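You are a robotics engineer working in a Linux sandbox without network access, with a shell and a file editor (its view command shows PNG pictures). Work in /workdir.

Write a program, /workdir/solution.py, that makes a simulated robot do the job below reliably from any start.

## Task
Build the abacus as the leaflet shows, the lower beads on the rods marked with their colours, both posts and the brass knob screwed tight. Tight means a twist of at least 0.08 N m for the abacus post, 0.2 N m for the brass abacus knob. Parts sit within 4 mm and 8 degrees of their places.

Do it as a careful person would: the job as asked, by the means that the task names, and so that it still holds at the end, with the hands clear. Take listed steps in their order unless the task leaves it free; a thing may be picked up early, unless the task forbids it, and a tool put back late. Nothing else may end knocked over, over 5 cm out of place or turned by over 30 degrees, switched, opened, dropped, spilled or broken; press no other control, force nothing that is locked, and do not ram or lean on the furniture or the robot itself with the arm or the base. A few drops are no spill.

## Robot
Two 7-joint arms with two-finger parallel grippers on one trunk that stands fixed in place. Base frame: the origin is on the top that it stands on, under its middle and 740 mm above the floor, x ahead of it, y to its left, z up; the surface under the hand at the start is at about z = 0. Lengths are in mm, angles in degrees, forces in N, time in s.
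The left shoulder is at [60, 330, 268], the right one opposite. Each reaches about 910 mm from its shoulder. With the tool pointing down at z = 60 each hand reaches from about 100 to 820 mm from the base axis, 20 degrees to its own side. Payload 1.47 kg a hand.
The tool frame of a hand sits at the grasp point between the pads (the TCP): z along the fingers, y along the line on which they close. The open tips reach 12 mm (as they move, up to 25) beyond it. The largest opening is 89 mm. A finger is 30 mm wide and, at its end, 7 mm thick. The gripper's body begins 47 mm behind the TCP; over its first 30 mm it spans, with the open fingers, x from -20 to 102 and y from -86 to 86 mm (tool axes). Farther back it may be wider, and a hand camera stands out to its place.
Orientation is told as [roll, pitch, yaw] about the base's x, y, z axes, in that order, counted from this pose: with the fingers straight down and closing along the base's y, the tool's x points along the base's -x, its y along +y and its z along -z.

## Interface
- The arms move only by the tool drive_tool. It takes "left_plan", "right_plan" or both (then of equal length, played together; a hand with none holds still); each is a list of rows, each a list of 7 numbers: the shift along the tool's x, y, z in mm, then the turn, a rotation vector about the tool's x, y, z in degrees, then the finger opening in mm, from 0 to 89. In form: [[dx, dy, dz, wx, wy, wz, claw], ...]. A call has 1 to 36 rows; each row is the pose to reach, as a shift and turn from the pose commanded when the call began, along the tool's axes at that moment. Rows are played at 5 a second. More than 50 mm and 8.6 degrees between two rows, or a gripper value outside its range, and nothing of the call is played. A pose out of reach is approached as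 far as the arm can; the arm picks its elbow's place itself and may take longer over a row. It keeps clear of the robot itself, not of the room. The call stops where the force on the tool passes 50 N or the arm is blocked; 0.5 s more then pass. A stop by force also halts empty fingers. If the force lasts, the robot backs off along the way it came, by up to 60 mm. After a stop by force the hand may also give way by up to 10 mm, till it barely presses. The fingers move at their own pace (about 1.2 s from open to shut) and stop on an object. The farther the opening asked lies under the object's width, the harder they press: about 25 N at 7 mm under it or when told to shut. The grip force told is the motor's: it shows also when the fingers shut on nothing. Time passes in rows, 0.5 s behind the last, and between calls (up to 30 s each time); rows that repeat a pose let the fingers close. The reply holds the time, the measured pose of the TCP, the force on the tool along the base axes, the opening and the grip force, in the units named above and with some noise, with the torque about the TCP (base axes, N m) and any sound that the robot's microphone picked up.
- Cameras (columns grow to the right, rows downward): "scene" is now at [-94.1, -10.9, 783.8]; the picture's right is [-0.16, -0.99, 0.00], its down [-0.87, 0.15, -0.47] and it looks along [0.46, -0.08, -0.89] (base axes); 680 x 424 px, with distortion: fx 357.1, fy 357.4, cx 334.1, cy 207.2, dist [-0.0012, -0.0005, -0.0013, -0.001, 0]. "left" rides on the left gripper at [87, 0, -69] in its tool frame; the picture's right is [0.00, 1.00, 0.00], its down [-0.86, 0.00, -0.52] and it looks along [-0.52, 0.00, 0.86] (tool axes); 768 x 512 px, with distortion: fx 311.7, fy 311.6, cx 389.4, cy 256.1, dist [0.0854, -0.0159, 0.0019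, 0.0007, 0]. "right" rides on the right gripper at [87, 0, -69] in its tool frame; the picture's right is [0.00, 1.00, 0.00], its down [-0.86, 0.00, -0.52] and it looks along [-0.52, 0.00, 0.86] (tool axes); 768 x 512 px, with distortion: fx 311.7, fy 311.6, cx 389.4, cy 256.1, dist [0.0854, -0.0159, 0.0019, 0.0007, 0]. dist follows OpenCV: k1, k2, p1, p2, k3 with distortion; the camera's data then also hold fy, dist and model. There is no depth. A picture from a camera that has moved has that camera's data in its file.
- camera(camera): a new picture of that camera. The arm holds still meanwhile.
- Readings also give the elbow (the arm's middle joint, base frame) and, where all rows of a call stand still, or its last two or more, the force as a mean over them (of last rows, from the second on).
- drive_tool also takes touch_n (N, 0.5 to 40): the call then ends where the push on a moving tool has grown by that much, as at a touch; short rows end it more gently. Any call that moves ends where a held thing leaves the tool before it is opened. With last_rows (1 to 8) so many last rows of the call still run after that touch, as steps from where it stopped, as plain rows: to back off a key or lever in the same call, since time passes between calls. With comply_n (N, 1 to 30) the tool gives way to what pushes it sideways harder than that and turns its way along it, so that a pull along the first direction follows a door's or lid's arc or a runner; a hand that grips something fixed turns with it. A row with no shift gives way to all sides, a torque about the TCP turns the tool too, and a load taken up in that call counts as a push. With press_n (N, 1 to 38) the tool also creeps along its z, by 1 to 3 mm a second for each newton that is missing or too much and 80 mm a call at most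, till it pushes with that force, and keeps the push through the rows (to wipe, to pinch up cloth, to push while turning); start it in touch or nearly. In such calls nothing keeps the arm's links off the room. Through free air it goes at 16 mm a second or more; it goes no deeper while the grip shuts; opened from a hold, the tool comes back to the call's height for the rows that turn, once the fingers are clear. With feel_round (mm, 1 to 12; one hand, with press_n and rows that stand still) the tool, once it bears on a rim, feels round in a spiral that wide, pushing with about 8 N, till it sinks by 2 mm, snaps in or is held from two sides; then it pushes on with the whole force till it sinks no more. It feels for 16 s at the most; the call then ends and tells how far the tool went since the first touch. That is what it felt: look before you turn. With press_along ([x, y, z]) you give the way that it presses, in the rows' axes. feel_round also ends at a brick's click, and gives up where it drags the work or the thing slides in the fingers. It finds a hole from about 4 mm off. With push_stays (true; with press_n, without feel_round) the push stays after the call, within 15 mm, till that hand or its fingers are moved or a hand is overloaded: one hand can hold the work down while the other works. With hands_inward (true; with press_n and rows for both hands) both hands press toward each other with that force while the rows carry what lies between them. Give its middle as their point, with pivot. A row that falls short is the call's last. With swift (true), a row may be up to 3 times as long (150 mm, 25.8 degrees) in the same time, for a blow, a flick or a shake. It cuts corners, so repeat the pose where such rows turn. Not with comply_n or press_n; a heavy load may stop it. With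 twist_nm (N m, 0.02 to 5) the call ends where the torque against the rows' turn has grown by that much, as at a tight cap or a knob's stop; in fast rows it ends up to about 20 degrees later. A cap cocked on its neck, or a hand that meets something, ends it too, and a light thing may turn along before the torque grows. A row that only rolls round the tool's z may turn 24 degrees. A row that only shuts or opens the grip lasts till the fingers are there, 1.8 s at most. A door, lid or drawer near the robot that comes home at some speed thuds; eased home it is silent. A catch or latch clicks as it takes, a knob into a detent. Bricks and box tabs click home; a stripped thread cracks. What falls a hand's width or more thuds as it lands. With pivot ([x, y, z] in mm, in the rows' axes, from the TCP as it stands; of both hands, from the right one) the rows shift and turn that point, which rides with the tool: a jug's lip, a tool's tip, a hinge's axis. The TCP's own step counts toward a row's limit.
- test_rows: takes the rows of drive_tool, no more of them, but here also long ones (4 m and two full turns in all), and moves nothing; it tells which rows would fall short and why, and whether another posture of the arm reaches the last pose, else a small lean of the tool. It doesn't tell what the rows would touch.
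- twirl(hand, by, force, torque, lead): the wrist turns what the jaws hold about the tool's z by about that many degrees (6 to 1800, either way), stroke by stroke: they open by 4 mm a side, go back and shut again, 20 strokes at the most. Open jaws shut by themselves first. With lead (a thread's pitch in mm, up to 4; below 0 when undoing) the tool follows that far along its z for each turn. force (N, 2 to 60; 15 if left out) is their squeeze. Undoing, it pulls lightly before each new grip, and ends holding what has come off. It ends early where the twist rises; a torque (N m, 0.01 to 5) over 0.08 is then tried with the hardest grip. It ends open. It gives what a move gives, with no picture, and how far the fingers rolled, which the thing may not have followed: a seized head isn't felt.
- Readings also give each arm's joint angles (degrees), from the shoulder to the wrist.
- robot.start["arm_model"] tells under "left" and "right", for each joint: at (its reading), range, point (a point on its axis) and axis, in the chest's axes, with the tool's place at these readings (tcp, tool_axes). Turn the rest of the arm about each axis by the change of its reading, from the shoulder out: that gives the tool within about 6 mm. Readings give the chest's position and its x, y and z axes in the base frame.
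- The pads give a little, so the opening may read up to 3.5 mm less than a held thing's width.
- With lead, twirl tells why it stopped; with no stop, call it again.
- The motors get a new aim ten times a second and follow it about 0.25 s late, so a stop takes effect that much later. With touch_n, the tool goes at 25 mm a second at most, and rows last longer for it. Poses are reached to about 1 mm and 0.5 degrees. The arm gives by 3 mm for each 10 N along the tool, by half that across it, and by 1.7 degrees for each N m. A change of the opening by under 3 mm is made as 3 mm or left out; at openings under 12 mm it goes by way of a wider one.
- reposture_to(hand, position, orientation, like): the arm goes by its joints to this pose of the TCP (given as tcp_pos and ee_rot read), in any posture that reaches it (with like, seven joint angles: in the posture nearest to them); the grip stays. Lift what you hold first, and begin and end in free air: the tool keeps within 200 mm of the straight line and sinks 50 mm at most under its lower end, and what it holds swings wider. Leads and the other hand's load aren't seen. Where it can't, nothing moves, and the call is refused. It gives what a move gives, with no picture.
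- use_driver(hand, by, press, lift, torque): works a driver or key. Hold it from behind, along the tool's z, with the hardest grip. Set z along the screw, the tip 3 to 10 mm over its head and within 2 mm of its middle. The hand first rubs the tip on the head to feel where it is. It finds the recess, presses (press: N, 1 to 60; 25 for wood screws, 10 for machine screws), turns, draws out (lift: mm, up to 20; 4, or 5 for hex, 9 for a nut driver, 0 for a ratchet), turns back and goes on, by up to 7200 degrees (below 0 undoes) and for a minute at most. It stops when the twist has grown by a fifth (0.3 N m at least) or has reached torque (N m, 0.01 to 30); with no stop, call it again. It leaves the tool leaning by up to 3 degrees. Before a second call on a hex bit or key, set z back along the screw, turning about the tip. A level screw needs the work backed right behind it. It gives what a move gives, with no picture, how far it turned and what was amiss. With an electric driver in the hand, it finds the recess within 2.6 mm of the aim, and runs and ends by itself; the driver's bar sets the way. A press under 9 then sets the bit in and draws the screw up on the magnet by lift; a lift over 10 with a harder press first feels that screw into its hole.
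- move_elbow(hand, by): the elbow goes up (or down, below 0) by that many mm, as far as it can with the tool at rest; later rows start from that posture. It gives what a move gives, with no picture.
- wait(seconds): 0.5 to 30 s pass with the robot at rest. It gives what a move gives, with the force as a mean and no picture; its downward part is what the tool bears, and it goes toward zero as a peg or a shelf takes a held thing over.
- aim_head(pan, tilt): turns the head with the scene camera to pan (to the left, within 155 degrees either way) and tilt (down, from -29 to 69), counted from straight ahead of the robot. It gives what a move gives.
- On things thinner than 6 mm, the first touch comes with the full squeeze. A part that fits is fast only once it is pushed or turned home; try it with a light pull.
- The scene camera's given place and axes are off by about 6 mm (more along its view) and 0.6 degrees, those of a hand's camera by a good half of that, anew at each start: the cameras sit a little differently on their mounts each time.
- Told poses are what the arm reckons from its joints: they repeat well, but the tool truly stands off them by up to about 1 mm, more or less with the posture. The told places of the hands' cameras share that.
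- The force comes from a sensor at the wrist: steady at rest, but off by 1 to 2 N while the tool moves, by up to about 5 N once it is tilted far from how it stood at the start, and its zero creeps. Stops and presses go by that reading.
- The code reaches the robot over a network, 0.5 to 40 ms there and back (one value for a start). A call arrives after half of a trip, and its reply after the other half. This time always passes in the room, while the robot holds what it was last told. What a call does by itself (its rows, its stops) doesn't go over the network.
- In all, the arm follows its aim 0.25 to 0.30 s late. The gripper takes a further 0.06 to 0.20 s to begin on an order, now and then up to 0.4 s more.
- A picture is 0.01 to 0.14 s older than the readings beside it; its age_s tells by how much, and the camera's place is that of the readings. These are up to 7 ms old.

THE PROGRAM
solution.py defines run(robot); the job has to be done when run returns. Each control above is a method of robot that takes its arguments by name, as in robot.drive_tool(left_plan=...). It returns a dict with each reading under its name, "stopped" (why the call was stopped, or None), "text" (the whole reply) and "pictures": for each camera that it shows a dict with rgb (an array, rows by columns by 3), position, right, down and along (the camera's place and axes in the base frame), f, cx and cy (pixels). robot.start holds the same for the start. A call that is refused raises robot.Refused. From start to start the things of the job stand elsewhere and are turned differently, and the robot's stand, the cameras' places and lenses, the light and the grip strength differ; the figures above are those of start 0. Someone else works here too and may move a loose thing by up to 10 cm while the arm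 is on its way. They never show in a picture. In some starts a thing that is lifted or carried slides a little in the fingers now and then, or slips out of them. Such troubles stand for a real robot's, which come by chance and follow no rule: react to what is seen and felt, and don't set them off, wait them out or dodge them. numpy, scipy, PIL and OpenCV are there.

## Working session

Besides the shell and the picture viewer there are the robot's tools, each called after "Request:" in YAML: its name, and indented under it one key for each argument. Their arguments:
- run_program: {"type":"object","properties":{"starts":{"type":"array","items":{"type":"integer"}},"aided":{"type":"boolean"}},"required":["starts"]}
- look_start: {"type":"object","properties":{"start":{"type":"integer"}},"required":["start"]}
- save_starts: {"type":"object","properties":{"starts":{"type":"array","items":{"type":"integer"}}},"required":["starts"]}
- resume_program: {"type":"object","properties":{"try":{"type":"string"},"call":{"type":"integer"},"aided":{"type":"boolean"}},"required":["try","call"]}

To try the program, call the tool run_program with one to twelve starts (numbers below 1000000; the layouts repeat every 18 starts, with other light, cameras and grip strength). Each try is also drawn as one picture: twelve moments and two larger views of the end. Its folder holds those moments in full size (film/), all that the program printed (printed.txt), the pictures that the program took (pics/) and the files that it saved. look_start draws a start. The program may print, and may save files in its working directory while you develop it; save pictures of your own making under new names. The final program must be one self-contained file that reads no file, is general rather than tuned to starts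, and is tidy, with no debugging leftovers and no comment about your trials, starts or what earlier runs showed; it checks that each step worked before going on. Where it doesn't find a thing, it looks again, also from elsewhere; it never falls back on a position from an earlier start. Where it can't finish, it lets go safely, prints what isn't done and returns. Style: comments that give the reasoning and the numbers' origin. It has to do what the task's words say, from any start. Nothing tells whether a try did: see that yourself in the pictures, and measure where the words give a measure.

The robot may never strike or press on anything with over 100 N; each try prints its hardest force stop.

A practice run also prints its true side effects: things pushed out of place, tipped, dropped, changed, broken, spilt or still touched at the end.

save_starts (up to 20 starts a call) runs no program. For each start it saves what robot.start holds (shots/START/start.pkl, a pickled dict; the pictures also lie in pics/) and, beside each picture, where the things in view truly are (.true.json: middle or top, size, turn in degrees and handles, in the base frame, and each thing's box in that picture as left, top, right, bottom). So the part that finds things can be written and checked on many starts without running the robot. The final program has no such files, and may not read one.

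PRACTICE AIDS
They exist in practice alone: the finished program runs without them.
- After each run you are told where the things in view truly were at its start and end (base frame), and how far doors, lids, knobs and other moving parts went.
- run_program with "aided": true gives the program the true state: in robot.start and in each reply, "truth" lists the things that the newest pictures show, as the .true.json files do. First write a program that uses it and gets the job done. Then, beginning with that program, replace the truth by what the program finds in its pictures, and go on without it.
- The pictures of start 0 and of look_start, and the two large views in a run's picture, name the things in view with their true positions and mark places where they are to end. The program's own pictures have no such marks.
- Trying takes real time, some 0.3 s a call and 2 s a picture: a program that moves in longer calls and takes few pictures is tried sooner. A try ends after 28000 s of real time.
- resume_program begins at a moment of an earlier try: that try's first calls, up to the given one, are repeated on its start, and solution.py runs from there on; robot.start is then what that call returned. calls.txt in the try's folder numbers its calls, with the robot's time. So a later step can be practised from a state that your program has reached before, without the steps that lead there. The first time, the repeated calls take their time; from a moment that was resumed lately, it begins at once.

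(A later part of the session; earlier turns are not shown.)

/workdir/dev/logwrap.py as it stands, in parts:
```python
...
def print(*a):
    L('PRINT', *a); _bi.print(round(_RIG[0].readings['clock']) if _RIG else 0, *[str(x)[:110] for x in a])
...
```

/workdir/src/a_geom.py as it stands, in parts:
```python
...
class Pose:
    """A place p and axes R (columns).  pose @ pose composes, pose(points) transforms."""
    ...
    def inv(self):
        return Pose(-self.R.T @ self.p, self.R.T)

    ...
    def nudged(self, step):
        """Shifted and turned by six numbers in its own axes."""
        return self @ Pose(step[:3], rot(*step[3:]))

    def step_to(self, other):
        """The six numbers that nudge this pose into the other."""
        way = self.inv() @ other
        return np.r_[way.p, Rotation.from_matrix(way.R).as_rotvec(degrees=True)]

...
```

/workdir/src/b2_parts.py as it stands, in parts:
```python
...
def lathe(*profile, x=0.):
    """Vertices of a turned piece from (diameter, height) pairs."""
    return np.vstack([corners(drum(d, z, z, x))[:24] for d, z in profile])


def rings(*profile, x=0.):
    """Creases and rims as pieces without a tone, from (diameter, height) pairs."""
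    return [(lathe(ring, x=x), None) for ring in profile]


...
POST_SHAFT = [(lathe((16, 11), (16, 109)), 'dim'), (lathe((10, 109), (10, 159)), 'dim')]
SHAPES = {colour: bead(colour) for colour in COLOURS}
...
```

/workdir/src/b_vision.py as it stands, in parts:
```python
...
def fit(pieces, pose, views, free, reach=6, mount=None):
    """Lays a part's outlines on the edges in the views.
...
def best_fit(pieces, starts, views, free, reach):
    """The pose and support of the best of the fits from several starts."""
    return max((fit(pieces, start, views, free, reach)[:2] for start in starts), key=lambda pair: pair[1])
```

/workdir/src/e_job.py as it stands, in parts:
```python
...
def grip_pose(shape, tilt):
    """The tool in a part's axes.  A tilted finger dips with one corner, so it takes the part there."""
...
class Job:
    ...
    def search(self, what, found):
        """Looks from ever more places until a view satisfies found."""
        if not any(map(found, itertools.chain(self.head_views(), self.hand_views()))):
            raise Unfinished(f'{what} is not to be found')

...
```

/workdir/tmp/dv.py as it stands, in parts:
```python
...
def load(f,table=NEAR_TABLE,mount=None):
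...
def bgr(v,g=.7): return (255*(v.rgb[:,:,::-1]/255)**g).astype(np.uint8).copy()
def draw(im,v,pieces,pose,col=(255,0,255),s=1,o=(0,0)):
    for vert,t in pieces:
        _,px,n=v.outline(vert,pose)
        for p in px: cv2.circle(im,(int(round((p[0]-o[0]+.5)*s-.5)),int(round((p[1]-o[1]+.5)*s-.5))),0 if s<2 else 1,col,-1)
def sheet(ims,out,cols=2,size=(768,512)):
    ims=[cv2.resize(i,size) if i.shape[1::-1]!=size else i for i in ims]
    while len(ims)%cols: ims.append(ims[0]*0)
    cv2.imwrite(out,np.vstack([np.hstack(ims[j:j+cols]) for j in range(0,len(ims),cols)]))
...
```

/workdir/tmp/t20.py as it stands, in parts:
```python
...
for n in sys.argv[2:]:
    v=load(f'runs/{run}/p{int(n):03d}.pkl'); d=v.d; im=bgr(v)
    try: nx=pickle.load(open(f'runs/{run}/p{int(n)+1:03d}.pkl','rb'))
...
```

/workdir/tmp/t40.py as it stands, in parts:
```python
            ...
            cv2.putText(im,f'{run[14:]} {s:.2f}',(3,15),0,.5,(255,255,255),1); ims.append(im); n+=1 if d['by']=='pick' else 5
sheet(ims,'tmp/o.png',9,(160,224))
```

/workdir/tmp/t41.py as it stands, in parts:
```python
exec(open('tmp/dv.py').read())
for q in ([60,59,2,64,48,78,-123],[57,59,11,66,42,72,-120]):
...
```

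```bash
cd /workdir; awk '$1>488 && $1<545' runs/014_start1/log.txt | grep -v -E "fit_base" | cut -c1-250; echo; awk '$1>745 && $1<770' runs/014_start10/log.txt | grep -v -E "fit_base" | cut -c1-220;  echo; awk '$1>903 && $1<935' runs/014_start6/log.txt | grep -v -E "fit_base" | cut -c1-190; echo; awk '$1>825 && $1<858' runs/014_start3/log.txt | grep -v -E "fit_base" | cut -c1-190
```

```text
  490.0   repost  r [328.0, -330.1, 1081.4] [-179.7, 65.4, 0.6] g44.3 F[1.1, -0.8, 0.2] q[-4, -9, 2, 34, 3, 41, -1]   
  492.9   repost  l [266.0, -254.3, 268.0] [0.1, -0.1, 134.9] g45.7 F[-0.4, -0.3, -0.2] q[70, 30, 1, 69, 0, 81, 26]   
  493.9   PIC 45 left pick
  493.9 observe: 5 shown of 14 (0.3s)
  493.9 best_grip: yellow [ 264.5 -251.9    0. ][0. 0. 0.] ev 4.6 left cost 3 len 240.0 [ 264.5 -251.9   26.5][  0.   0. 105.] (0.1s)
  496.7   drive_  l [264.8, -252.4, 84.9] [-0.2, 0.3, 105.1] g49.7 F[-0.4, -0.7, -0.2] q[66, 37, 6, 89, -5, 54, -1]   
  497.7   PIC 46 left pick
  497.7 observe: 4 shown of 15 (0.3s)
  497.7 best_grip: yellow [ 264.5 -251.8    0. ][0. 0. 0.] ev 5.4 left cost 1 len 240.0 [ 264.5 -251.8   26.5][  0.   0. 105.] (0.1s)
  497.7   test_rows every row is in reach
  501.3   drive_* l [264.7, -251.4, 27.0] [0.0, -0.4, 105.1] g49.7 F[-0.3, -0.6, 0.1] q[66, 43, 6, 90, -6, 48, -1]   
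  502.6   drive_  l [264.8, -251.4, 27.1] [0.0, -0.3, 105.1] g35.6 F[-0.2, -0.4, 0.2] q[66, 43, 6, 90, -6, 48, -1]   
  504.2   drive_  l [264.9, -251.6, 170.0] [-0.1, -0.2, 105.1] g0.0 F[0.0, -0.5, 0.1] q[64, 32, 8, 83, -5, 66, -2]  STOP stopped in row 5 (left hand): the held thing left the tool; the commanded pose is now the measured one 
  504.2 PRINT Trying again: stopped in row 5 (left hand): the held thing left the tool; the commanded pose is now the measured one
  505.8   drive_  l [264.9, -251.4, 170.3] [-0.1, -0.3, 105.1] g44.6 F[-0.1, -0.6, -0.2] q[64, 32, 8, 83, -5, 66, -2]   
  507.3   drive_  l [264.9, -252.1, 266.1] [0.0, -0.3, 105.1] g44.6 F[-0.4, -0.2, 0.1] q[65, 30, 9, 70, -5, 80, -2]   
  508.3   PIC 47 left recover
  508.3 observe: 9 shown of 14 (0.4s)
  508.3 best_grip: yellow [ 265.5 -258.5    0. ][0. 0. 0.] ev 0.8 left cost 3 len 240.0 [ 265.5 -258.5   26.5][ 0.  0. 90.] (0.1s)
  510.4   drive_  l [265.9, -258.8, 266.5] [0.1, 0.2, 90.3] g50.0 F[-0.2, -0.2, -0.1] q[63, 32, 11, 68, -6, 81, -16]   
  511.4   PIC 48 left pick
  511.4 observe: 5 shown of 14 (0.2s)
  511.4 best_grip: yellow [ 265.6 -258.5    0. ][0. 0. 0.] ev 1.7 left cost 3 len 240.0 [ 265.6 -258.5   26.5][ 0.  0. 75.] (0.1s)
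  513.4   drive_  l [265.7, -258.1, 86.3] [0.0, -0.2, 74.6] g49.7 F[-0.4, -0.4, -0.2] q[60, 39, 14, 86, -10, 56, -28]   
  514.4   PIC 49 left pick
  514.4 observe: 4 shown of 14 (0.4s)
  514.4 best_grip: yellow [ 265.7 -258.1    0. ][0. 0. 0.] ev 2.4 left cost 1 len 240.0 [ 265.7 -258.1   26.5][ 0.  0. 75.] (0.1s)
  514.4   test_rows every row is in reach
  518.1   drive_* l [266.2, -258.3, 26.5] [0.0, -0.2, 75.2] g50.0 F[-0.6, -0.5, 0.1] q[61, 45, 13, 88, -12, 49, -27]   
  519.5   drive_  l [266.2, -258.3, 26.7] [0.0, -0.2, 75.2] g34.9 F[-0.2, -0.5, 0.3] q[61, 45, 13, 88, -12, 49, -27]   
  522.2   drive_  l [265.3, -257.7, 265.5] [0.0, -0.2, 75.2] g34.9 F[-0.4, -0.3, -0.1] q[61, 32, 14, 68, -8, 81, -30]   
  524.7   repost  l [470.0, -23.3, 265.6] [0.2, 0.0, 20.1] g34.9 F[-0.1, -0.2, -0.3] q[37, 13, 4, 95, -1, 73, -118]   
  525.7   PIC 50 left measure
  525.7     fit measure sup 0.73 step [ 0.9  0.2 -1.8 -0.   0.3  0. ] 
  525.7 find_base: True [469.7 -22.5   0. ][   0.     0.  -126.1] (0.0s)
  525.7 measure: True held [ 0.7  0.1 25.9][-0.   0.4 -0. ] (0.1s)
  526.5   drive_  l [471.0, -22.7, 246.5] [-0.1, -0.4, 19.6] g34.9 F[0.0, -0.3, -0.1] q[37, 13, 4, 98, -1, 69, -119]   
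  528.3   drive_* l [469.5, -22.7, 240.9] [-0.1, -0.4, 19.6] g34.9 F[-0.2, -0.3, -0.1] q[37, 13, 4, 99, -1, 68, -119]   
  529.0   drive_* l [470.7, -22.1, 238.8] [-0.1, -0.4, 19.6] g34.9 F[-0.1, -0.6, 0.3] q[37, 13, 4, 99, -1, 68, -119]   
  529.7   drive_* l [469.9, -22.2, 234.4] [-0.1, -0.4, 19.7] g34.9 F[-0.5, 0.0, -0.1] q[37, 13, 4, 100, -1, 67, -119]   
  533.7   drive_* l [470.0, -22.1, 169.6] [-0.1, -0.4, 19.6] g34.9 F[-0.3, -0.7, -0.1] q[36, 16, 5, 106, -2, 57, -118]   
  533.7 insert: yellow at [ -0.1  -0.3 143.7][ -0.1   0.  145.7] (0.0s)
  534.8   drive_  l [470.0, -22.1, 169.5] [-0.1, -0.4, 19.6] g44.3 F[-0.4, -0.3, 0.0] q[36, 16, 5, 106, -2, 57, -118] {'heard': 'thud'}  
  536.1   drive_  l [469.6, -22.0, 266.1] [-0.1, -0.4, 19.6] g44.3 F[-0.1, -0.5, -0.7] q[36, 12, 6, 96, -2, 72, -119]   
  537.2   PIC 51 left is_seated
  537.2 find_base: True [469.8 -22.8   0. ][   0.     0.  -126.1] (0.0s)
  537.2 SEAT yellow [0.75, 0.33, 0.5]
  537.2 mount: DONE yellow [ 0.  0. 52.] real 909 (1.2s)
  537.2 best_grip: yellow [274.1 375.2   0. ][0. 0. 0.] ev 6.1 left cost 16 len 240.0 [274.1 375.2  26.5][  0.   0. 105.] (0.2s)
  539.7   repost  l [273.6, 375.1, 266.0] [-0.1, 0.0, 104.8] g44.3 F[-0.2, -0.2, 0.0] q[29, -62, -26, 151, -23, 89, -59]   
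  540.7   PIC 52 left pick
  540.7 observe: 3 shown of 13 (0.2s)
  540.7 best_grip: yellow [274.1 375.2   0. ][0. 0. 0.] ev 6.9 left cost 14 len 240.0 [274.1 375.2  26.5][ 0.  0. 45.] (0.2s)
  543.3   drive_  l [274.1, 375.4, 266.5] [0.0, 0.2, 45.3] g49.7 F[0.0, -0.3, 0.0] q[46, -71, -34, 149, -32, 97, -105]   
  544.4   PIC 53 left pick
  544.4 observe: 4 shown of 13 (0.2s)
  544.4 best_grip: yellow [274.1 375.2   0. ][0. 0. 0.] ev 7.8 left cost 15 len 240.0 [274.1 375.2  26.5][ 0.  0. 15.] (0.2s)

  746.0   drive_  l [419.7, 295.8, 87.0] [0.0, -0.4, 120.0] g50.4 F[-0.5, 0.3, 0.1] q[23, -6, -18, 150, -4, 36, -52]   
  747.0   PIC 68 left pick
  747.0 observe: 2 shown of 11 (0.3s)
  747.0 best_grip: blue [419.9 295.1   0. ][0. 0. 0.] ev 11.1 left cost 1 len 240.0 [419.9 295.1  26.5][  0.   0. 120.] (0.2s)
  747.0   test_rows every row is in reach
  750.8   drive_* l [420.2, 295.4, 26.0] [0.2, 0.2, 120.4] g50.4 F[-0.4, 0.1, 0.0] q[23, 5, -17, 151, 4, 24, -58]   
  752.2   drive_  l [420.2, 295.4, 26.0] [0.1, 0.2, 120.4] g35.3 F[-0.2, 0.1, 0.1] q[23, 5, -17, 151, 4, 24, -58]   
  754.3   drive_  l [419.9, 296.2, 266.6] [0.1, 0.2, 120.4] g35.3 F[0.2, 0.0, -0.2] q[24, -23, -16, 132, -6, 70, -48]   
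  756.5   drive_  l [420.3, -18.6, 265.8] [0.2, -0.2, 77.4] g34.0 F[0.2, 0.1, -0.1] q[42, 5, 3, 105, 0, 71, -58]   
  757.5   PIC 69 left measure
  757.5     fit measure sup 0.62 step [ 1.2  0.   1.3 -0.   0.1  0. ] 
  757.5 find_base: True [417.8  25.9   0. ][  0.    0.  -85.4] (0.0s)
  757.5 measure: True held [ 0.6  0.  22.5][ 0.  -0.2 -0. ] (0.1s)
  758.5   drive_  l [421.6, -17.5, 243.1] [-0.2, 0.3, 77.5] g34.0 F[0.2, -0.1, -0.5] q[41, 5, 3, 108, 0, 66, -59]   
  759.4   drive_* l [422.2, -17.3, 237.3] [-0.1, 0.3, 77.5] g34.0 F[0.4, 0.0, -0.5] q[41, 6, 3, 109, 0, 65, -59]   
  760.2   drive_* l [421.2, -16.8, 234.8] [-0.2, 0.3, 77.5] g34.0 F[0.3, 0.2, -0.4] q[41, 6, 3, 109, 0, 65, -59]   
  761.0   drive_* l [420.9, -17.8, 231.1] [-0.1, 0.3, 77.4] g34.0 F[0.5, 0.1, -0.1] q[41, 6, 3, 110, 0, 64, -59]   
  764.9   drive_* l [421.8, -17.1, 166.2] [-0.1, 0.3, 77.5] g34.0 F[0.0, -0.4, -0.2] q[41, 10, 3, 116, 0, 54, -58]   
  764.9 insert: blue at [ 43.9   0.3 143.7][ -0.1   0.1 162.9] (0.0s)
  766.1   drive_  l [421.8, -17.1, 166.2] [-0.1, 0.3, 77.5] g45.2 F[0.0, 0.1, -0.3] q[41, 10, 3, 116, 0, 54, -58] {'heard': 'thud'}  
  767.5   drive_  l [421.4, -15.9, 266.4] [-0.2, 0.3, 77.5] g45.2 F[0.4, -0.3, 0.2] q[40, 4, 4, 106, 0, 70, -59]   
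  768.5   PIC 70 left is_seated
  768.5 find_base: True [417.7  25.6   0. ][  0.    0.  -85.3] (0.0s)
  768.5 SEAT blue [0.63, 0.37, 0.39]
  768.5 mount: DONE blue [44.  0. 52.] real 1251 (1.3s)
  768.5 best_grip: blue [442.9 405.3   0. ][0. 0. 0.] ev 6.8 left cost 4 len 240.0 [442.9 405.3  26.5][ 0.  0. 90.] (0.1s)

  903.9   drive_  r [359.2, -440.7, 266.2] [0.2, 0.2, -94.2] g30.0 F[-0.3, -1.2, -1.4] q[8, -34, -23, 139, -13, 73, -94]   
  905.7   drive_  r [246.0, -197.9, 269.7] [-0.3, 0.0, -89.0] g30.0 F[0.2, -1.1, -1.1] q[22, -52, 9, 150, 7, 82, -64]   
  906.7   PIC 102 right measure
  906.7     fit measure sup 0.60 step [-0.2 -0.4 -3.  -0.  -2.3 -0. ] 
  906.7 find_base: True [ 340.7 -197.7    0. ][  0.    0.  -89.1] (0.0s)
  906.7 measure: True held [ 0.2  0.4 26.4][-0.  -0.4 -0. ] (0.1s)
  908.1   drive_  r [341.3, -198.2, 259.1] [-0.1, 0.4, -89.1] g30.0 F[0.1, -1.4, -0.9] q[17, -33, 6, 142, 4, 71, -70]   
  908.8   drive_  r [339.5, -198.4, 246.5] [0.2, 0.3, -89.1] g30.0 F[-0.4, -1.3, -1.0] q[17, -33, 6, 144, 4, 69, -70]   
  910.0   drive_* r [340.7, -197.1, 241.9] [0.2, 0.3, -89.1] g30.0 F[-0.5, -1.2, -1.1] q[18, -33, 7, 144, 4, 68, -69]   
  910.9   drive_* r [340.0, -198.3, 237.5] [0.1, 0.3, -89.1] g30.0 F[-0.4, -0.9, -0.8] q[18, -33, 6, 145, 4, 68, -70]   
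  911.6   drive_* r [340.0, -198.2, 235.9] [0.2, 0.3, -89.1] g30.0 F[-0.2, -1.0, -0.6] q[18, -33, 6, 145, 4, 67, -70]   
  914.0   drive_* r [340.4, -197.8, 220.3] [0.2, 0.3, -89.1] g30.0 F[-0.2, -0.5, -1.1] q[18, -32, 7, 147, 4, 64, -69]  STOP stopped in row 9 (right hand): the force on the tool changed by as
  914.7   drive_  r [339.9, -198.0, 222.5] [0.2, 0.4, -89.1] g30.0 F[-0.3, 1.5, -2.1] q[18, -32, 6, 147, 4, 65, -70]   
  915.5   drive_  r [339.3, -199.2, 235.1] [0.2, 0.3, -89.1] g30.0 F[-0.4, -1.2, -1.3] q[18, -33, 6, 146, 4, 67, -70]   
  915.5 PRINT Trying again: the rail part does not go on
  916.6   drive_  r [339.4, -198.5, 269.4] [0.2, 0.3, -89.1] g30.0 F[-0.7, -1.1, -1.2] q[18, -34, 6, 140, 4, 73, -69]   
  917.8   drive_  r [245.5, -199.6, 269.2] [0.3, 0.2, -89.1] g30.0 F[-0.1, -1.2, -1.2] q[22, -53, 9, 151, 7, 82, -64]   
  918.8   PIC 103 right measure
  918.8     fit measure sup 0.45 step [ 0.  -0.1 -0.1  0.  -0.2 -0. ] 
  918.8 find_base: True [ 341.  -197.4    0. ][  0.    0.  -89.1] (0.0s)
  918.8 measure: True held [ 0.3  0.4 26.4][-0.  -0.3 -0. ] (0.1s)
  920.2   drive_  r [340.4, -198.2, 257.9] [-0.2, 0.3, -89.1] g30.0 F[-0.6, -1.2, -1.1] q[18, -33, 5, 142, 3, 71, -69]   
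  921.0   drive_  r [340.3, -198.2, 247.0] [-0.2, 0.3, -89.1] g30.0 F[-0.2, -1.3, -0.8] q[18, -33, 6, 143, 4, 69, -69]   
  922.1   drive_* r [340.9, -196.8, 241.5] [-0.2, 0.3, -89.1] g30.0 F[-0.3, -1.2, -0.8] q[19, -32, 6, 144, 4, 68, -69]   
  923.1   drive_* r [340.3, -198.1, 237.5] [-0.2, 0.3, -89.1] g30.0 F[-0.3, -1.2, -0.7] q[19, -32, 6, 145, 4, 68, -69]   
  923.8   drive_* r [340.6, -198.1, 236.0] [-0.2, 0.3, -89.2] g30.0 F[-0.3, -1.3, -0.8] q[19, -32, 6, 145, 4, 67, -69]   
  927.4   drive_* r [340.9, -197.8, 206.7] [-0.2, 0.3, -89.1] g30.0 F[-0.7, -1.4, 0.3] q[19, -31, 6, 149, 4, 62, -69]  STOP stopped in row 14 (right hand): the force on the tool changed by a
  927.4 insert: rail at [  0.    0.2 180.3][-0.2  0.  -0. ] (0.0s)
  928.4   drive_  r [340.9, -197.8, 206.6] [-0.2, 0.3, -89.1] g39.7 F[-0.2, -1.3, -0.4] q[19, -31, 6, 149, 4, 62, -69]   
  929.5   drive_  r [340.6, -198.0, 269.2] [0.0, 0.4, -89.1] g39.7 F[-0.2, -1.2, -0.2] q[19, -33, 5, 140, 3, 73, -69]   
  930.5   PIC 104 right is_seated
  930.5 find_base: True [ 340.4 -197.1    0. ][  0.   0. -89.] (0.2s)
  930.5 SEAT rail [0.8, 0.36, 0.28]
  930.5 mount: DONE rail [  0.   0. 180.] real 1599 (0.5s)
  930.5 best_grip: knob [ 279.6 -395.7    0. ][0. 0. 0.] ev 3.5 right cost 4 len 240.0 [ 279.6 -395.7   26.5][   0.    0. -165.] (0.1s)
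  933.5   drive_  r [279.7, -395.7, 266.0] [0.0, 0.1, -165.1] g42.4 F[-0.2, -1.3, -0.3] q[-12, -52, -3, 151, -3, 81, -28]   
  934.5   PIC 105 right pick
  934.5 observe: 1 shown of 1 (0.0s)
  934.5 best_grip: knob [ 279.6 -395.7    0. ][0. 0. 0.] ev 3.9 right cost 5 len 240.0 [ 279.6 -395.7   26.5][  0.   0. 135.] (0.1s)

  826.9   repost  r [409.4, -269.5, 266.2] [0.0, 0.2, -173.4] g26.0 F[0.3, 0.2, 0.1] q[19, -24, -8, 134, -4, 70, 6]   
  828.0   PIC 91 right measure
  828.0     fit measure sup 0.34 step [ 0.1 -0.4  0.5  0.   0.2 -0. ] 
  828.0 find_base: True [ 398.1 -175.9    0. ][0.  0.  5.7] (0.0s)
  828.0 measure: True held [-0.6  0.1 26.5][ 0.  -0.3 -0. ] (0.1s)
  830.1   drive_  r [398.6, -177.1, 259.0] [0.0, 0.2, -174.2] g26.0 F[0.2, 0.1, 0.0] q[24, -20, 1, 132, 0, 68, 18]   
  830.9   drive_  r [398.1, -175.5, 246.4] [0.0, 0.2, -174.2] g26.0 F[0.2, -0.1, 0.0] q[24, -20, 1, 134, 0, 66, 18]   
  831.9   drive_* r [399.1, -175.8, 241.5] [0.0, 0.2, -174.2] g26.0 F[0.3, -0.1, 0.2] q[24, -19, 1, 134, 0, 65, 18]   
  832.7   drive_* r [398.4, -175.5, 238.1] [0.0, 0.2, -174.7] g26.0 F[0.3, -0.2, 0.1] q[23, -19, 1, 135, 0, 64, 19]   
  833.5   drive_* r [399.1, -176.0, 236.2] [0.0, 0.2, -174.7] g26.0 F[0.3, 0.2, 0.1] q[23, -19, 1, 135, 0, 64, 19]   
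  836.1   drive_* r [399.1, -176.2, 205.8] [0.0, 0.2, -174.7] g26.0 F[0.7, -0.1, 0.4] q[23, -17, 1, 139, 0, 59, 19]  STOP stopped in row 10 (right hand): the force on the tool changed by as 
  836.9   drive_  r [398.6, -176.1, 208.6] [0.0, 0.4, -174.6] g26.0 F[0.3, -0.1, 0.1] q[23, -18, 1, 138, 0, 59, 19]   
  837.9   drive_  r [398.5, -175.9, 220.4] [0.0, 0.4, -174.6] g26.0 F[0.2, 0.1, 0.1] q[23, -19, 1, 137, 0, 61, 19]   
  837.9 PRINT Trying again: the beam part does not go on
  839.9   drive_  r [398.7, -175.3, 266.1] [0.0, 0.3, -174.6] g26.0 F[0.3, 0.2, 0.2] q[23, -20, 1, 131, 0, 69, 19]   
  841.1   drive_  r [406.5, -271.0, 266.1] [0.1, 0.3, -174.2] g26.0 F[0.0, 0.0, 0.3] q[18, -25, -7, 134, -3, 70, 7]   
  842.1   PIC 92 right measure
  842.1     fit measure sup 0.33 step [-1.  -0.4 -0.7  0.   0.6  0. ] 
  842.1 find_base: True [ 398.1 -176.1    0. ][0.  0.  5.8] (0.0s)
  842.1 measure: True held [-0.5  0.1 26.6][-0.  1.  0.] (0.1s)
  843.5   drive_  r [399.4, -175.3, 259.3] [-0.2, -0.7, -174.4] g26.0 F[0.5, 0.2, 0.2] q[22, -19, 2, 131, 1, 69, 18]   
  844.3   drive_  r [399.4, -176.9, 245.7] [0.0, -1.4, -174.4] g26.0 F[0.0, -0.1, 0.4] q[22, -18, 2, 132, 1, 67, 18]   
  845.3   drive_* r [398.9, -176.0, 242.1] [0.0, -1.3, -174.4] g26.0 F[0.4, 0.1, 0.5] q[22, -18, 2, 133, 1, 67, 18]   
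  846.1   drive_* r [399.5, -175.1, 238.1] [0.0, -1.3, -174.4] g26.0 F[0.1, 0.1, 0.3] q[22, -18, 2, 133, 1, 66, 18]   
  846.9   drive_* r [399.5, -176.2, 235.9] [0.0, -1.3, -174.4] g26.0 F[0.2, 0.1, 0.1] q[22, -18, 2, 134, 1, 66, 18]   
  850.9   drive_* r [399.5, -175.6, 170.3] [0.0, -1.3, -174.4] g26.0 F[0.2, 0.0, 0.1] q[22, -13, 2, 141, 1, 54, 18]   
  850.9 insert: beam at [  0.3   0.3 143.8][  0.   -0.3 179.8] (0.0s)
  851.9   drive_  r [399.5, -175.6, 170.3] [0.0, -1.3, -174.4] g35.6 F[0.2, 0.0, 0.7] q[22, -13, 2, 141, 1, 54, 18]   
  853.3   drive_  r [401.0, -176.1, 266.6] [0.0, -1.3, -174.4] g35.6 F[0.3, 0.0, 0.4] q[22, -19, 2, 129, 1, 71, 18]   
  854.3   PIC 93 right is_seated
  854.3 find_base: True [ 397.7 -175.8    0. ][0.  0.  5.7] (0.0s)
  854.3 SEAT beam [0.91, 0.62, 0.53]
  854.3 mount: DONE beam [  0.   0. 130.] real 1412 (0.3s)
  854.3 best_grip: red [ 334.1 -422.8    0. ][0. 0. 0.] ev 16.2 right cost 4 len 240.0 [ 334.1 -422.8   26.5][  0.   0. 180.] (0.2s)
  856.6   drive_  r [335.3, -423.3, 265.8] [0.0, 0.0, -179.6] g50.4 F[0.3, -0.1, 0.6] q[7, -40, -20, 143, -13, 76, -6]   
  857.7   PIC 94 right pick
  857.7 observe: 2 shown of 6 (0.2s)
  857.7 best_grip: red [ 334.7 -423.     0. ][0. 0. 0.] ev 17.2 right cost 4 len 240.0 [ 334.7 -423.    26.5][   0.    0. -150.] (0.2s)
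```

```bash
cd /workdir; cat > tmp/t43.py <<'E'
exec(open('tmp/dv.py').read())
ims=[]
for a in sys.argv[1:]:
    run,n=a.split(':'); v=load(f'runs/{run}/p{int(n):03d}.pkl'); d=v.d
    im=cv2.resize(bgr(v,.55)[90:400,289:489],None,fx=2,fy=2,interpolation=cv2.INTER_CUBIC)
    h=d['held']; 
    if h: draw(im,v,SHAPES[h[0]].lines,v.tool@Pose(*h[1]),(0,255,0),2,(289,90))
    cv2.putText(im,a,(5,20),0,.6,(255,255,255),2); ims.append(im)
sheet(ims,'tmp/o.png',4,(400,620))
E
grep -h -E "PIC.*measure" runs/014_start1/log.txt | head -5;  grep -h -E "PIC.*measure" runs/014_start10/log.txt | head -5; python3 tmp/t43.py 014_start10:69 014_start1:50 014_start1:15 014_start1:16 014_start10:22 014_start10:23 014_start9:11 014_start9:12
```

```text
   91.9   PIC 15 right measure
   94.3   PIC 16 right measure
  229.1   PIC 22 right measure
  231.3   PIC 23 right measure
  356.1   PIC 27 right measure
   92.4   PIC 15 right measure
   94.7   PIC 16 right measure
  307.8   PIC 22 right measure
  310.1   PIC 23 right measure
  460.1   PIC 29 right measure
```

View /workdir/tmp/o.png

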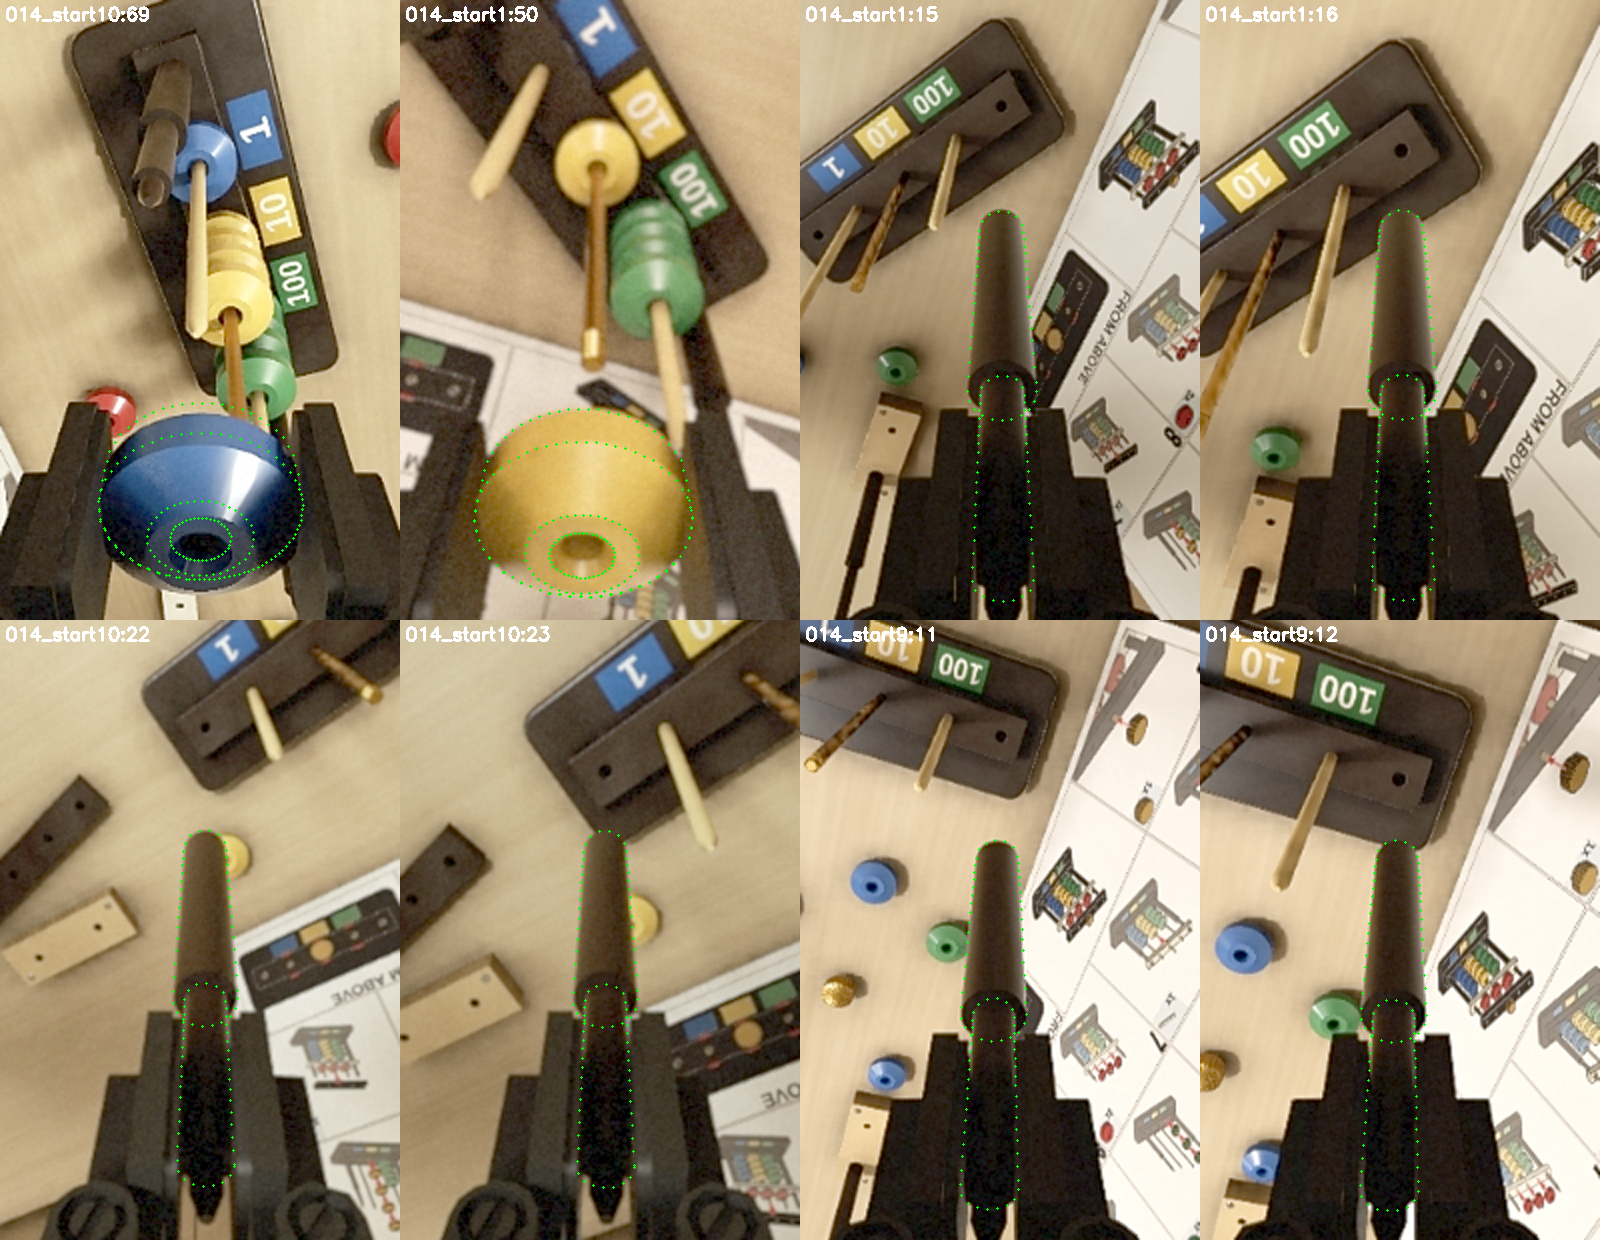

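```bash
cd /workdir; cat > tmp/t44.py <<'E'
exec(open('tmp/dv.py').read())
V=[]
for f in sorted(glob.glob('runs/014*/p0[0-3]*.pkl')):
    d=pickle.load(open(f,'rb'))
    if d['by']=='measure' and d['held'][0]=='post':
        v=load(f); 
        if d['read'][d['cam']+'_finger_gap']>9 and not (f[14:16] in('5/','7/','9/') and d['read']['clock']>220): V.append((f,v))
print(len(V))
nom=grip_pose(SHAPES['post'],0).inv()
def test(name,pieces,free,off=(0,0,0),reach=14,show=False):
    R=[]
    for f,v in V:
        ref=fit(POST_SHAFT,v.tool@Pose(*v.d['held'][1]),[v],[.4,.3,.7,0,.05,0],3)[0]
        st=(ref@Pose([0,0,159])).nudged([off[0],0,off[1],0,off[2],0])@Pose([0,0,-159])
        p=fit(pieces,st,[v],free,reach)[0]; p,s,_=fit(pieces,p,[v],free,3)
        R.append([*ref.step_to(p)[[0,1,2,4]],s])
    R=np.array(R); print(name,off,'mean',R.mean(0),'sd',R.std(0),'max',np.abs(R).max(0))
    if show: print(R)
if __name__=='__main__':
  PIN=[(lathe((5.6,159),(5.6,164),(2,170)),None)]
  for nm,P in (('shaft',POST_SHAFT),('+ring',POST_SHAFT+rings((16,109))),('+ring+pin',POST_SHAFT+rings((16,109))+PIN)):
    for free in ([5,.3,5,0,2,0],[5,.3,5,0,.01,0],[5,.3,.01,0,2,0]):
        test(nm+str(free),P,free)
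  ims=[]
  for f,v in V[::6]:
    im=cv2.resize(bgr(v,.5)[340:440,349:429],None,fx=5,fy=5,interpolation=cv2.INTER_CUBIC)
    im=(im*(.6+.4*cv2.resize(v.free[340:440,349:429],None,fx=5,fy=5))[...,None]).astype(np.uint8)
    draw(im,v,POST_SHAFT+PIN,v.tool@Pose(*v.d['held'][1]),(0,255,0),5,(349,340)); ims.append(im)
  sheet(ims[:8],'tmp/o.png',4,(400,500))
E
python3 tmp/t44.py
```

```text
38
shaft[5, 0.3, 5, 0, 2, 0] (0, 0, 0) mean [ 1.16 -0.02 -1.87  1.03  0.65] sd [1.56 0.11 3.07 1.08 0.07] max [4.32 0.29 6.78 3.58 0.8 ]
shaft[5, 0.3, 5, 0, 0.01, 0] (0, 0, 0) mean [ 2.06 -0.02 -0.21  0.    0.63] sd [0.93 0.1  3.49 0.   0.06] max [4.38 0.27 5.99 0.   0.77]
shaft[5, 0.3, 0.01, 0, 2, 0] (0, 0, 0) mean [ 0.62 -0.02  0.01  1.01  0.67] sd [1.53 0.09 0.01 1.21 0.08] max [4.31 0.21 0.07 3.59 0.82]
+ring[5, 0.3, 5, 0, 2, 0] (0, 0, 0) mean [ 1.73  0.   -2.74 -0.17  0.63] sd [1.42 0.08 1.3  0.95 0.05] max [5.15 0.23 5.87 2.05 0.74]
+ring[5, 0.3, 5, 0, 0.01, 0] (0, 0, 0) mean [ 1.21  0.01 -2.75  0.    0.63] sd [0.73 0.08 1.47 0.   0.06] max [2.75 0.2  6.25 0.   0.74]
+ring[5, 0.3, 0.01, 0, 2, 0] (0, 0, 0) mean [ 1.    0.02  0.01 -0.7   0.63] sd [1.59 0.05 0.02 1.05 0.05] max [5.07 0.12 0.06 2.92 0.75]
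+ring+pin[5, 0.3, 5, 0, 2, 0] (0, 0, 0) mean [-0.29  0.04 -0.25 -0.08  0.63] sd [0.62 0.06 0.8  0.39 0.05] max [2.38 0.17 2.06 1.23 0.75]
+ring+pin[5, 0.3, 5, 0, 0.01, 0] (0, 0, 0) mean [-0.3   0.04 -0.41 -0.    0.63] sd [0.34 0.06 0.83 0.   0.06] max [1.07 0.18 2.8  0.   0.74]
+ring+pin[5, 0.3, 0.01, 0, 2, 0] (0, 0, 0) mean [-0.26  0.04  0.   -0.13  0.63] sd [0.54 0.06 0.   0.47 0.05] max [1.65 0.21 0.   1.4  0.76]
```

View /workdir/tmp/o.png

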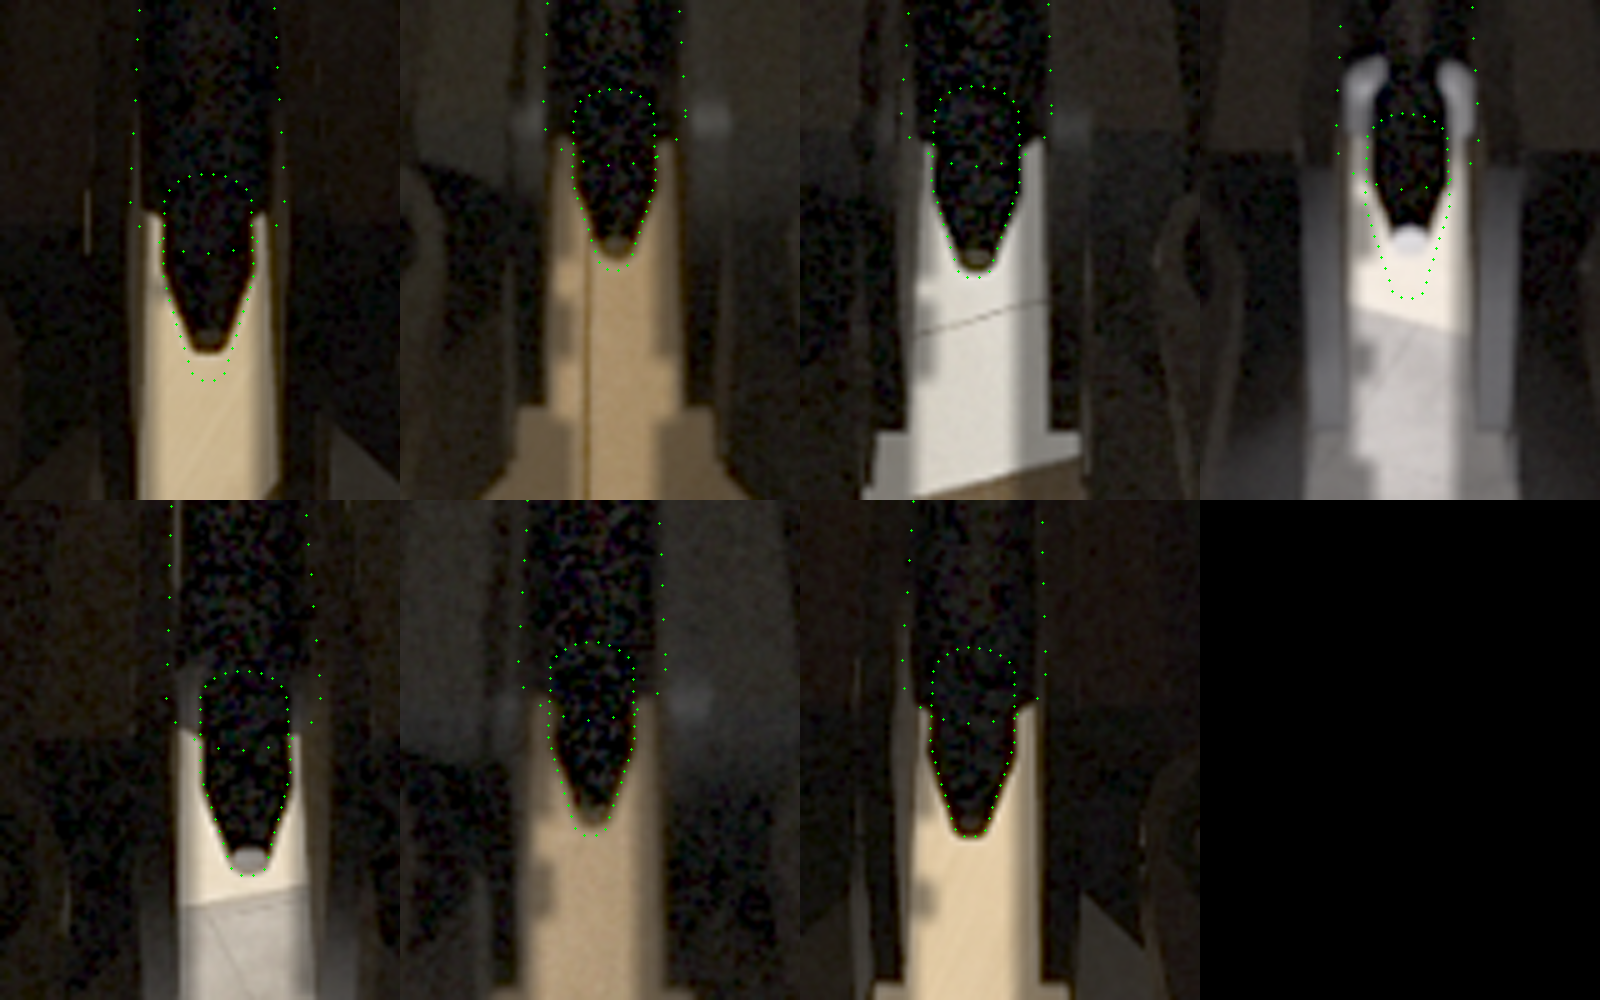

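```bash
cd /workdir; cat > tmp/t45.py <<'E'
src=open('tmp/t44.py').read().split("if __name__")[0]; exec(src)
def about(p,x,z,t): return (p@Pose([0,0,159])).nudged([x,0,z,0,t,0])@Pose([0,0,-159])
def test2(name,pieces,free,offs,starts,reach):
    R=[];t0=time.time()
    for f,v in V:
        ref=fit(POST_SHAFT,v.tool@Pose(*v.d['held'][1]),[v],[.4,.3,.7,0,.05,0],3)[0]
        for off in offs:
            st=about(ref,*off)
            p,s=best_fit(pieces,[about(st,*x) for x in starts],[v],free,reach)
            R.append([*ref.step_to(p)[[0,2,4]],s])
    R=np.array(R); print(name,'mean',R.mean(0),'sd',R.std(0),'max',np.abs(R).max(0),'bad',((np.abs(R[:,0])>1.5)|(np.abs(R[:,1])>2)).mean().round(2),round((time.time()-t0)/len(R),2))
for tone in (None,'dim'):
  PIN=[(lathe((5.6,159),(5.6,164),(2,170)),tone)]
  P=POST_SHAFT+rings((16,109))+PIN
  for free in ([3,.3,3,0,.1,0],[3,.3,3,0,.3,0],[3,.3,3,0,1,0]):
    test2(f'{tone}{free} nominal',P,free,[(0,0,0)],[(0,0,0)],3)
    test2(f'{tone}{free} nominal6',P,free,[(0,0,0)],[(0,0,0)],6)
    test2(f'{tone}{free} slid   ',P,free,[(3,0,0),(0,-4,0),(-2.5,2.5,0),(2.5,2.5,0)],[(x,z,0) for x in(-3,0,3) for z in(-3,0,3)],5)
E
python3 tmp/t45.py
```

```text
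38
None[3, 0.3, 3, 0, 0.1, 0] nominal mean [-0.3  -0.4  -0.    0.63] sd [0.32 0.79 0.01 0.06] max [1.03 2.65 0.01 0.74] bad 0.05 0.01
None[3, 0.3, 3, 0, 0.1, 0] nominal6 mean [-0.29 -0.4  -0.    0.63] sd [0.32 0.78 0.01 0.06] max [1.04 2.63 0.02 0.75] bad 0.05 0.01
None[3, 0.3, 3, 0, 0.1, 0] slid    mean [-0.3  -0.39 -0.    0.64] sd [0.42 0.82 0.01 0.06] max [1.73 2.9  0.02 0.75] bad 0.06 0.04
None[3, 0.3, 3, 0, 0.3, 0] nominal mean [-0.27 -0.36 -0.03  0.63] sd [0.34 0.76 0.05 0.06] max [1.07 2.49 0.14 0.74] bad 0.05 0.01
None[3, 0.3, 3, 0, 0.3, 0] nominal6 mean [-0.27 -0.36 -0.03  0.63] sd [0.34 0.76 0.05 0.06] max [1.07 2.51 0.14 0.74] bad 0.05 0.01
None[3, 0.3, 3, 0, 0.3, 0] slid    mean [-0.27 -0.37 -0.02  0.64] sd [0.41 0.79 0.05 0.06] max [1.5  2.86 0.15 0.76] bad 0.05 0.04
None[3, 0.3, 3, 0, 1, 0] nominal mean [-0.24 -0.22 -0.11  0.63] sd [0.41 0.66 0.18 0.06] max [1.33 1.91 0.49 0.75] bad 0.0 0.01
None[3, 0.3, 3, 0, 1, 0] nominal6 mean [-0.23 -0.22 -0.11  0.63] sd [0.42 0.66 0.18 0.06] max [1.34 1.9  0.49 0.75] bad 0.0 0.01
None[3, 0.3, 3, 0, 1, 0] slid    mean [-0.22 -0.27 -0.09  0.64] sd [0.55 0.78 0.23 0.06] max [2.46 2.42 0.65 0.76] bad 0.05 0.04
dim[3, 0.3, 3, 0, 0.1, 0] nominal mean [-0.28 -0.43 -0.    0.63] sd [0.34 0.84 0.01 0.05] max [1.03 3.05 0.02 0.74] bad 0.05 0.01
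dim[3, 0.3, 3, 0, 0.1, 0] nominal6 mean [-0.27 -0.43 -0.    0.62] sd [0.34 0.84 0.01 0.05] max [1.04 2.98 0.02 0.74] bad 0.05 0.01
dim[3, 0.3, 3, 0, 0.1, 0] slid    mean [-0.28 -0.43 -0.    0.63] sd [0.41 0.9  0.01 0.05] max [1.19 3.54 0.02 0.74] bad 0.07 0.04
dim[3, 0.3, 3, 0, 0.3, 0] nominal mean [-0.26 -0.38 -0.03  0.63] sd [0.36 0.82 0.05 0.05] max [1.07 3.04 0.14 0.74] bad 0.05 0.01
dim[3, 0.3, 3, 0, 0.3, 0] nominal6 mean [-0.26 -0.39 -0.03  0.63] sd [0.36 0.83 0.05 0.05] max [1.07 3.04 0.14 0.74] bad 0.05 0.01
dim[3, 0.3, 3, 0, 0.3, 0] slid    mean [-0.27 -0.38 -0.03  0.63] sd [0.43 0.89 0.05 0.05] max [1.22 3.43 0.14 0.74] bad 0.06 0.04
dim[3, 0.3, 3, 0, 1, 0] nominal mean [-0.23 -0.22 -0.11  0.63] sd [0.42 0.69 0.18 0.05] max [1.33 2.03 0.47 0.72] bad 0.03 0.01
dim[3, 0.3, 3, 0, 1, 0] nominal6 mean [-0.24 -0.21 -0.11  0.63] sd [0.41 0.66 0.18 0.05] max [1.34 1.95 0.5  0.72] bad 0.0 0.01
dim[3, 0.3, 3, 0, 1, 0] slid    mean [-0.24 -0.27 -0.09  0.63] sd [0.51 0.79 0.25 0.05] max [1.73 2.85 0.78 0.74] bad 0.04 0.04
```

```bash
cd /workdir; grep -h -E "best_grip: [a-z]" runs/014_start*/log.txt | python3 -c "
import sys,re,numpy as np
prev=None
" ; cat > tmp/t46.py <<'E'
# grips actually used near columns / mast, and parts that moved between survey and grip
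import re,glob,numpy as np
for f in sorted(glob.glob('runs/01[34]*/log.txt')):
    last=None; S=None
    for l in open(f):
        if 'survey:' in l: S=eval(l[l.index('['):l.rindex(']')+1])
        if 'best_grip:' in l and 'None' not in l: last=l
        if 'test_rows every' in l:
            k=last.split()[2]; n=[float(x) for x in re.findall(r'-?\d+\.\d*',last.split(k,1)[1])]
            x,y=n[:2]; dc=min(np.hypot(x-60,y-s*330) for s in(1,-1)); dm=np.hypot(x,y)
            d=min([np.hypot(x-a,y-b) for kk,a,b,e in S if kk==k] or [999])
            if dc<145 or dm<125 or d>15: print(f[5:16],l[:7],k,x,y,f'col {dc:.0f} mast {dm:.0f} moved {d:.0f}',re.search('left|right',last)[0],last[last.rindex('['):last.rindex(']')+1])
E
python3 tmp/t46.py
```

```text
013_start0/   541.7 yellow 76.0 -197.7 col 133 mast 212 moved 0 right [   0.  -26. -105.]
013_start0/   566.0 yellow 259.6 -80.4 col 320 mast 272 moved 68 right [   0.    0. -135.]
013_start0/   609.2 yellow 75.8 221.4 col 110 mast 234 moved 2 left [ -0. -26.  90.]
013_start0/   639.3 yellow 301.0 121.4 col 319 mast 325 moved 144 left [   0.    0. -105.]
013_start0/   883.6 red 259.8 159.6 col 263 mast 305 moved 119 right [   0.    0. -135.]
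013_start0/   941.7 red 259.4 -160.8 col 262 mast 305 moved 235 left [ 0.  0. 15.]
013_start1/   451.1 green 198.8 304.2 col 141 mast 363 moved 2 right [   0.    0. -150.]
013_start1/   575.0 yellow 189.9 -321.1 col 130 mast 373 moved 3 left [  0.   0. 135.]
013_start11   510.7 green 563.7 -22.2 col 590 mast 564 moved 69 left [0. 0. 0.]
013_start11   597.1 yellow 184.3 -334.4 col 124 mast 382 moved 2 right [  0. -26. 180.]
013_start11   622.8 yellow 339.8 -519.8 col 338 mast 621 moved 134 right [  0.   0. 105.]
013_start11  1006.0 knob 111.1 -35.9 col 299 mast 117 moved 2 right [  0. -26. 180.]
013_start11  1029.4 knob 260.2 -37.6 col 354 mast 263 moved 147 right [   0.    0. -165.]
013_start5/   555.6 green 236.0 -259.7 col 190 mast 351 moved 83 left [  0.   0. 135.]
013_start5/   683.6 yellow 179.1 -117.7 col 243 mast 214 moved 85 left [  0.   0. 135.]
013_start5/   738.1 yellow 220.0 -601.0 col 315 mast 640 moved 168 right [ 0.  0. 45.]
013_start5/   822.6 blue 380.0 120.0 col 383 mast 398 moved 48 right [  0.   0. 150.]
013_start5/   853.1 blue 87.1 45.1 col 286 mast 98 moved 2 right [   0.  -26. -135.]
013_start5/   878.0 blue 379.7 119.3 col 383 mast 398 moved 48 right [  0.   0. 150.]
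013_start5/   910.4 blue 135.1 -266.4 col 98 mast 299 moved 2 left [   0.  -26. -120.]
013_start5/   934.8 blue 379.9 119.3 col 383 mast 398 moved 48 left [   0.    0. -105.]
014_start1/   436.8 green 198.9 304.3 col 141 mast 364 moved 3 right [   0.    0. -150.]
014_start1/   577.7 yellow 189.6 -321.0 col 130 mast 373 moved 3 left [  0.   0. 135.]
014_start1/   858.8 rail 243.8 -123.1 col 277 mast 273 moved 796 left [  0.    0.  168.6]
014_start10   661.3 yellow 62.6 -206.5 col 124 mast 216 moved 2 right [   0.  -26. -105.]
014_start10   686.4 yellow 299.4 -119.7 col 319 mast 322 moved 221 right [  0.   0. -45.]
014_start10   805.7 blue 142.9 227.5 col 132 mast 269 moved 2 left [  0. -26. 135.]
014_start10   829.4 blue 259.5 80.0 col 320 mast 272 moved 189 left [ 0.  0. 75.]
014_start11   626.4 yellow 184.0 -334.1 col 124 mast 381 moved 1 left [   0.  -26. -150.]
014_start11   651.6 yellow 259.7 -200.9 col 238 mast 328 moved 153 left [   0.    0. -150.]
014_start11   937.8 knob 113.3 -36.9 col 298 mast 119 moved 1 right [  0. -26. 180.]
014_start11   961.3 knob 261.2 -39.6 col 353 mast 264 moved 147 right [   0.     0.  -164.9]
014_start13   453.0 green 260.1 81.0 col 319 mast 272 moved 182 right [ 0.  0. 90.]
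014_start13   482.0 green 85.5 30.1 col 301 mast 91 moved 1 right [   0.  -26. -165.]
014_start13   506.6 green 300.0 120.8 col 318 mast 323 moved 233 right [  0.   0. 120.]
014_start13   563.7 yellow 185.7 -552.2 col 255 mast 583 moved 102 right [  0.   0. 105.]
014_start13   622.9 yellow 300.0 -558.9 col 332 mast 634 moved 145 right [ 0.  0. 45.]
014_start4/   448.8 green 56.7 78.5 col 252 mast 97 moved 3 right [   0.  -26. -150.]
014_start4/   473.1 green 257.7 119.3 col 289 mast 284 moved 102 right [  0.   0. 120.]
014_start4/   517.0 green 154.6 -323.4 col 95 mast 358 moved 2 left [ 0. 50. 15.]
014_start6/   446.7 green 94.9 -1.8 col 330 mast 95 moved 2 left [  0. -26. 180.]
014_start6/   471.4 green 260.1 79.0 col 321 mast 272 moved 56 left [ 0.  0. 90.]
014_start6/   567.7 yellow 210.8 -52.0 col 316 mast 217 moved 54 right [0. 0. 0.]
014_start6/   738.5 blue 220.0 -81.6 col 295 mast 235 moved 90 left [  0.   0. 105.]
```

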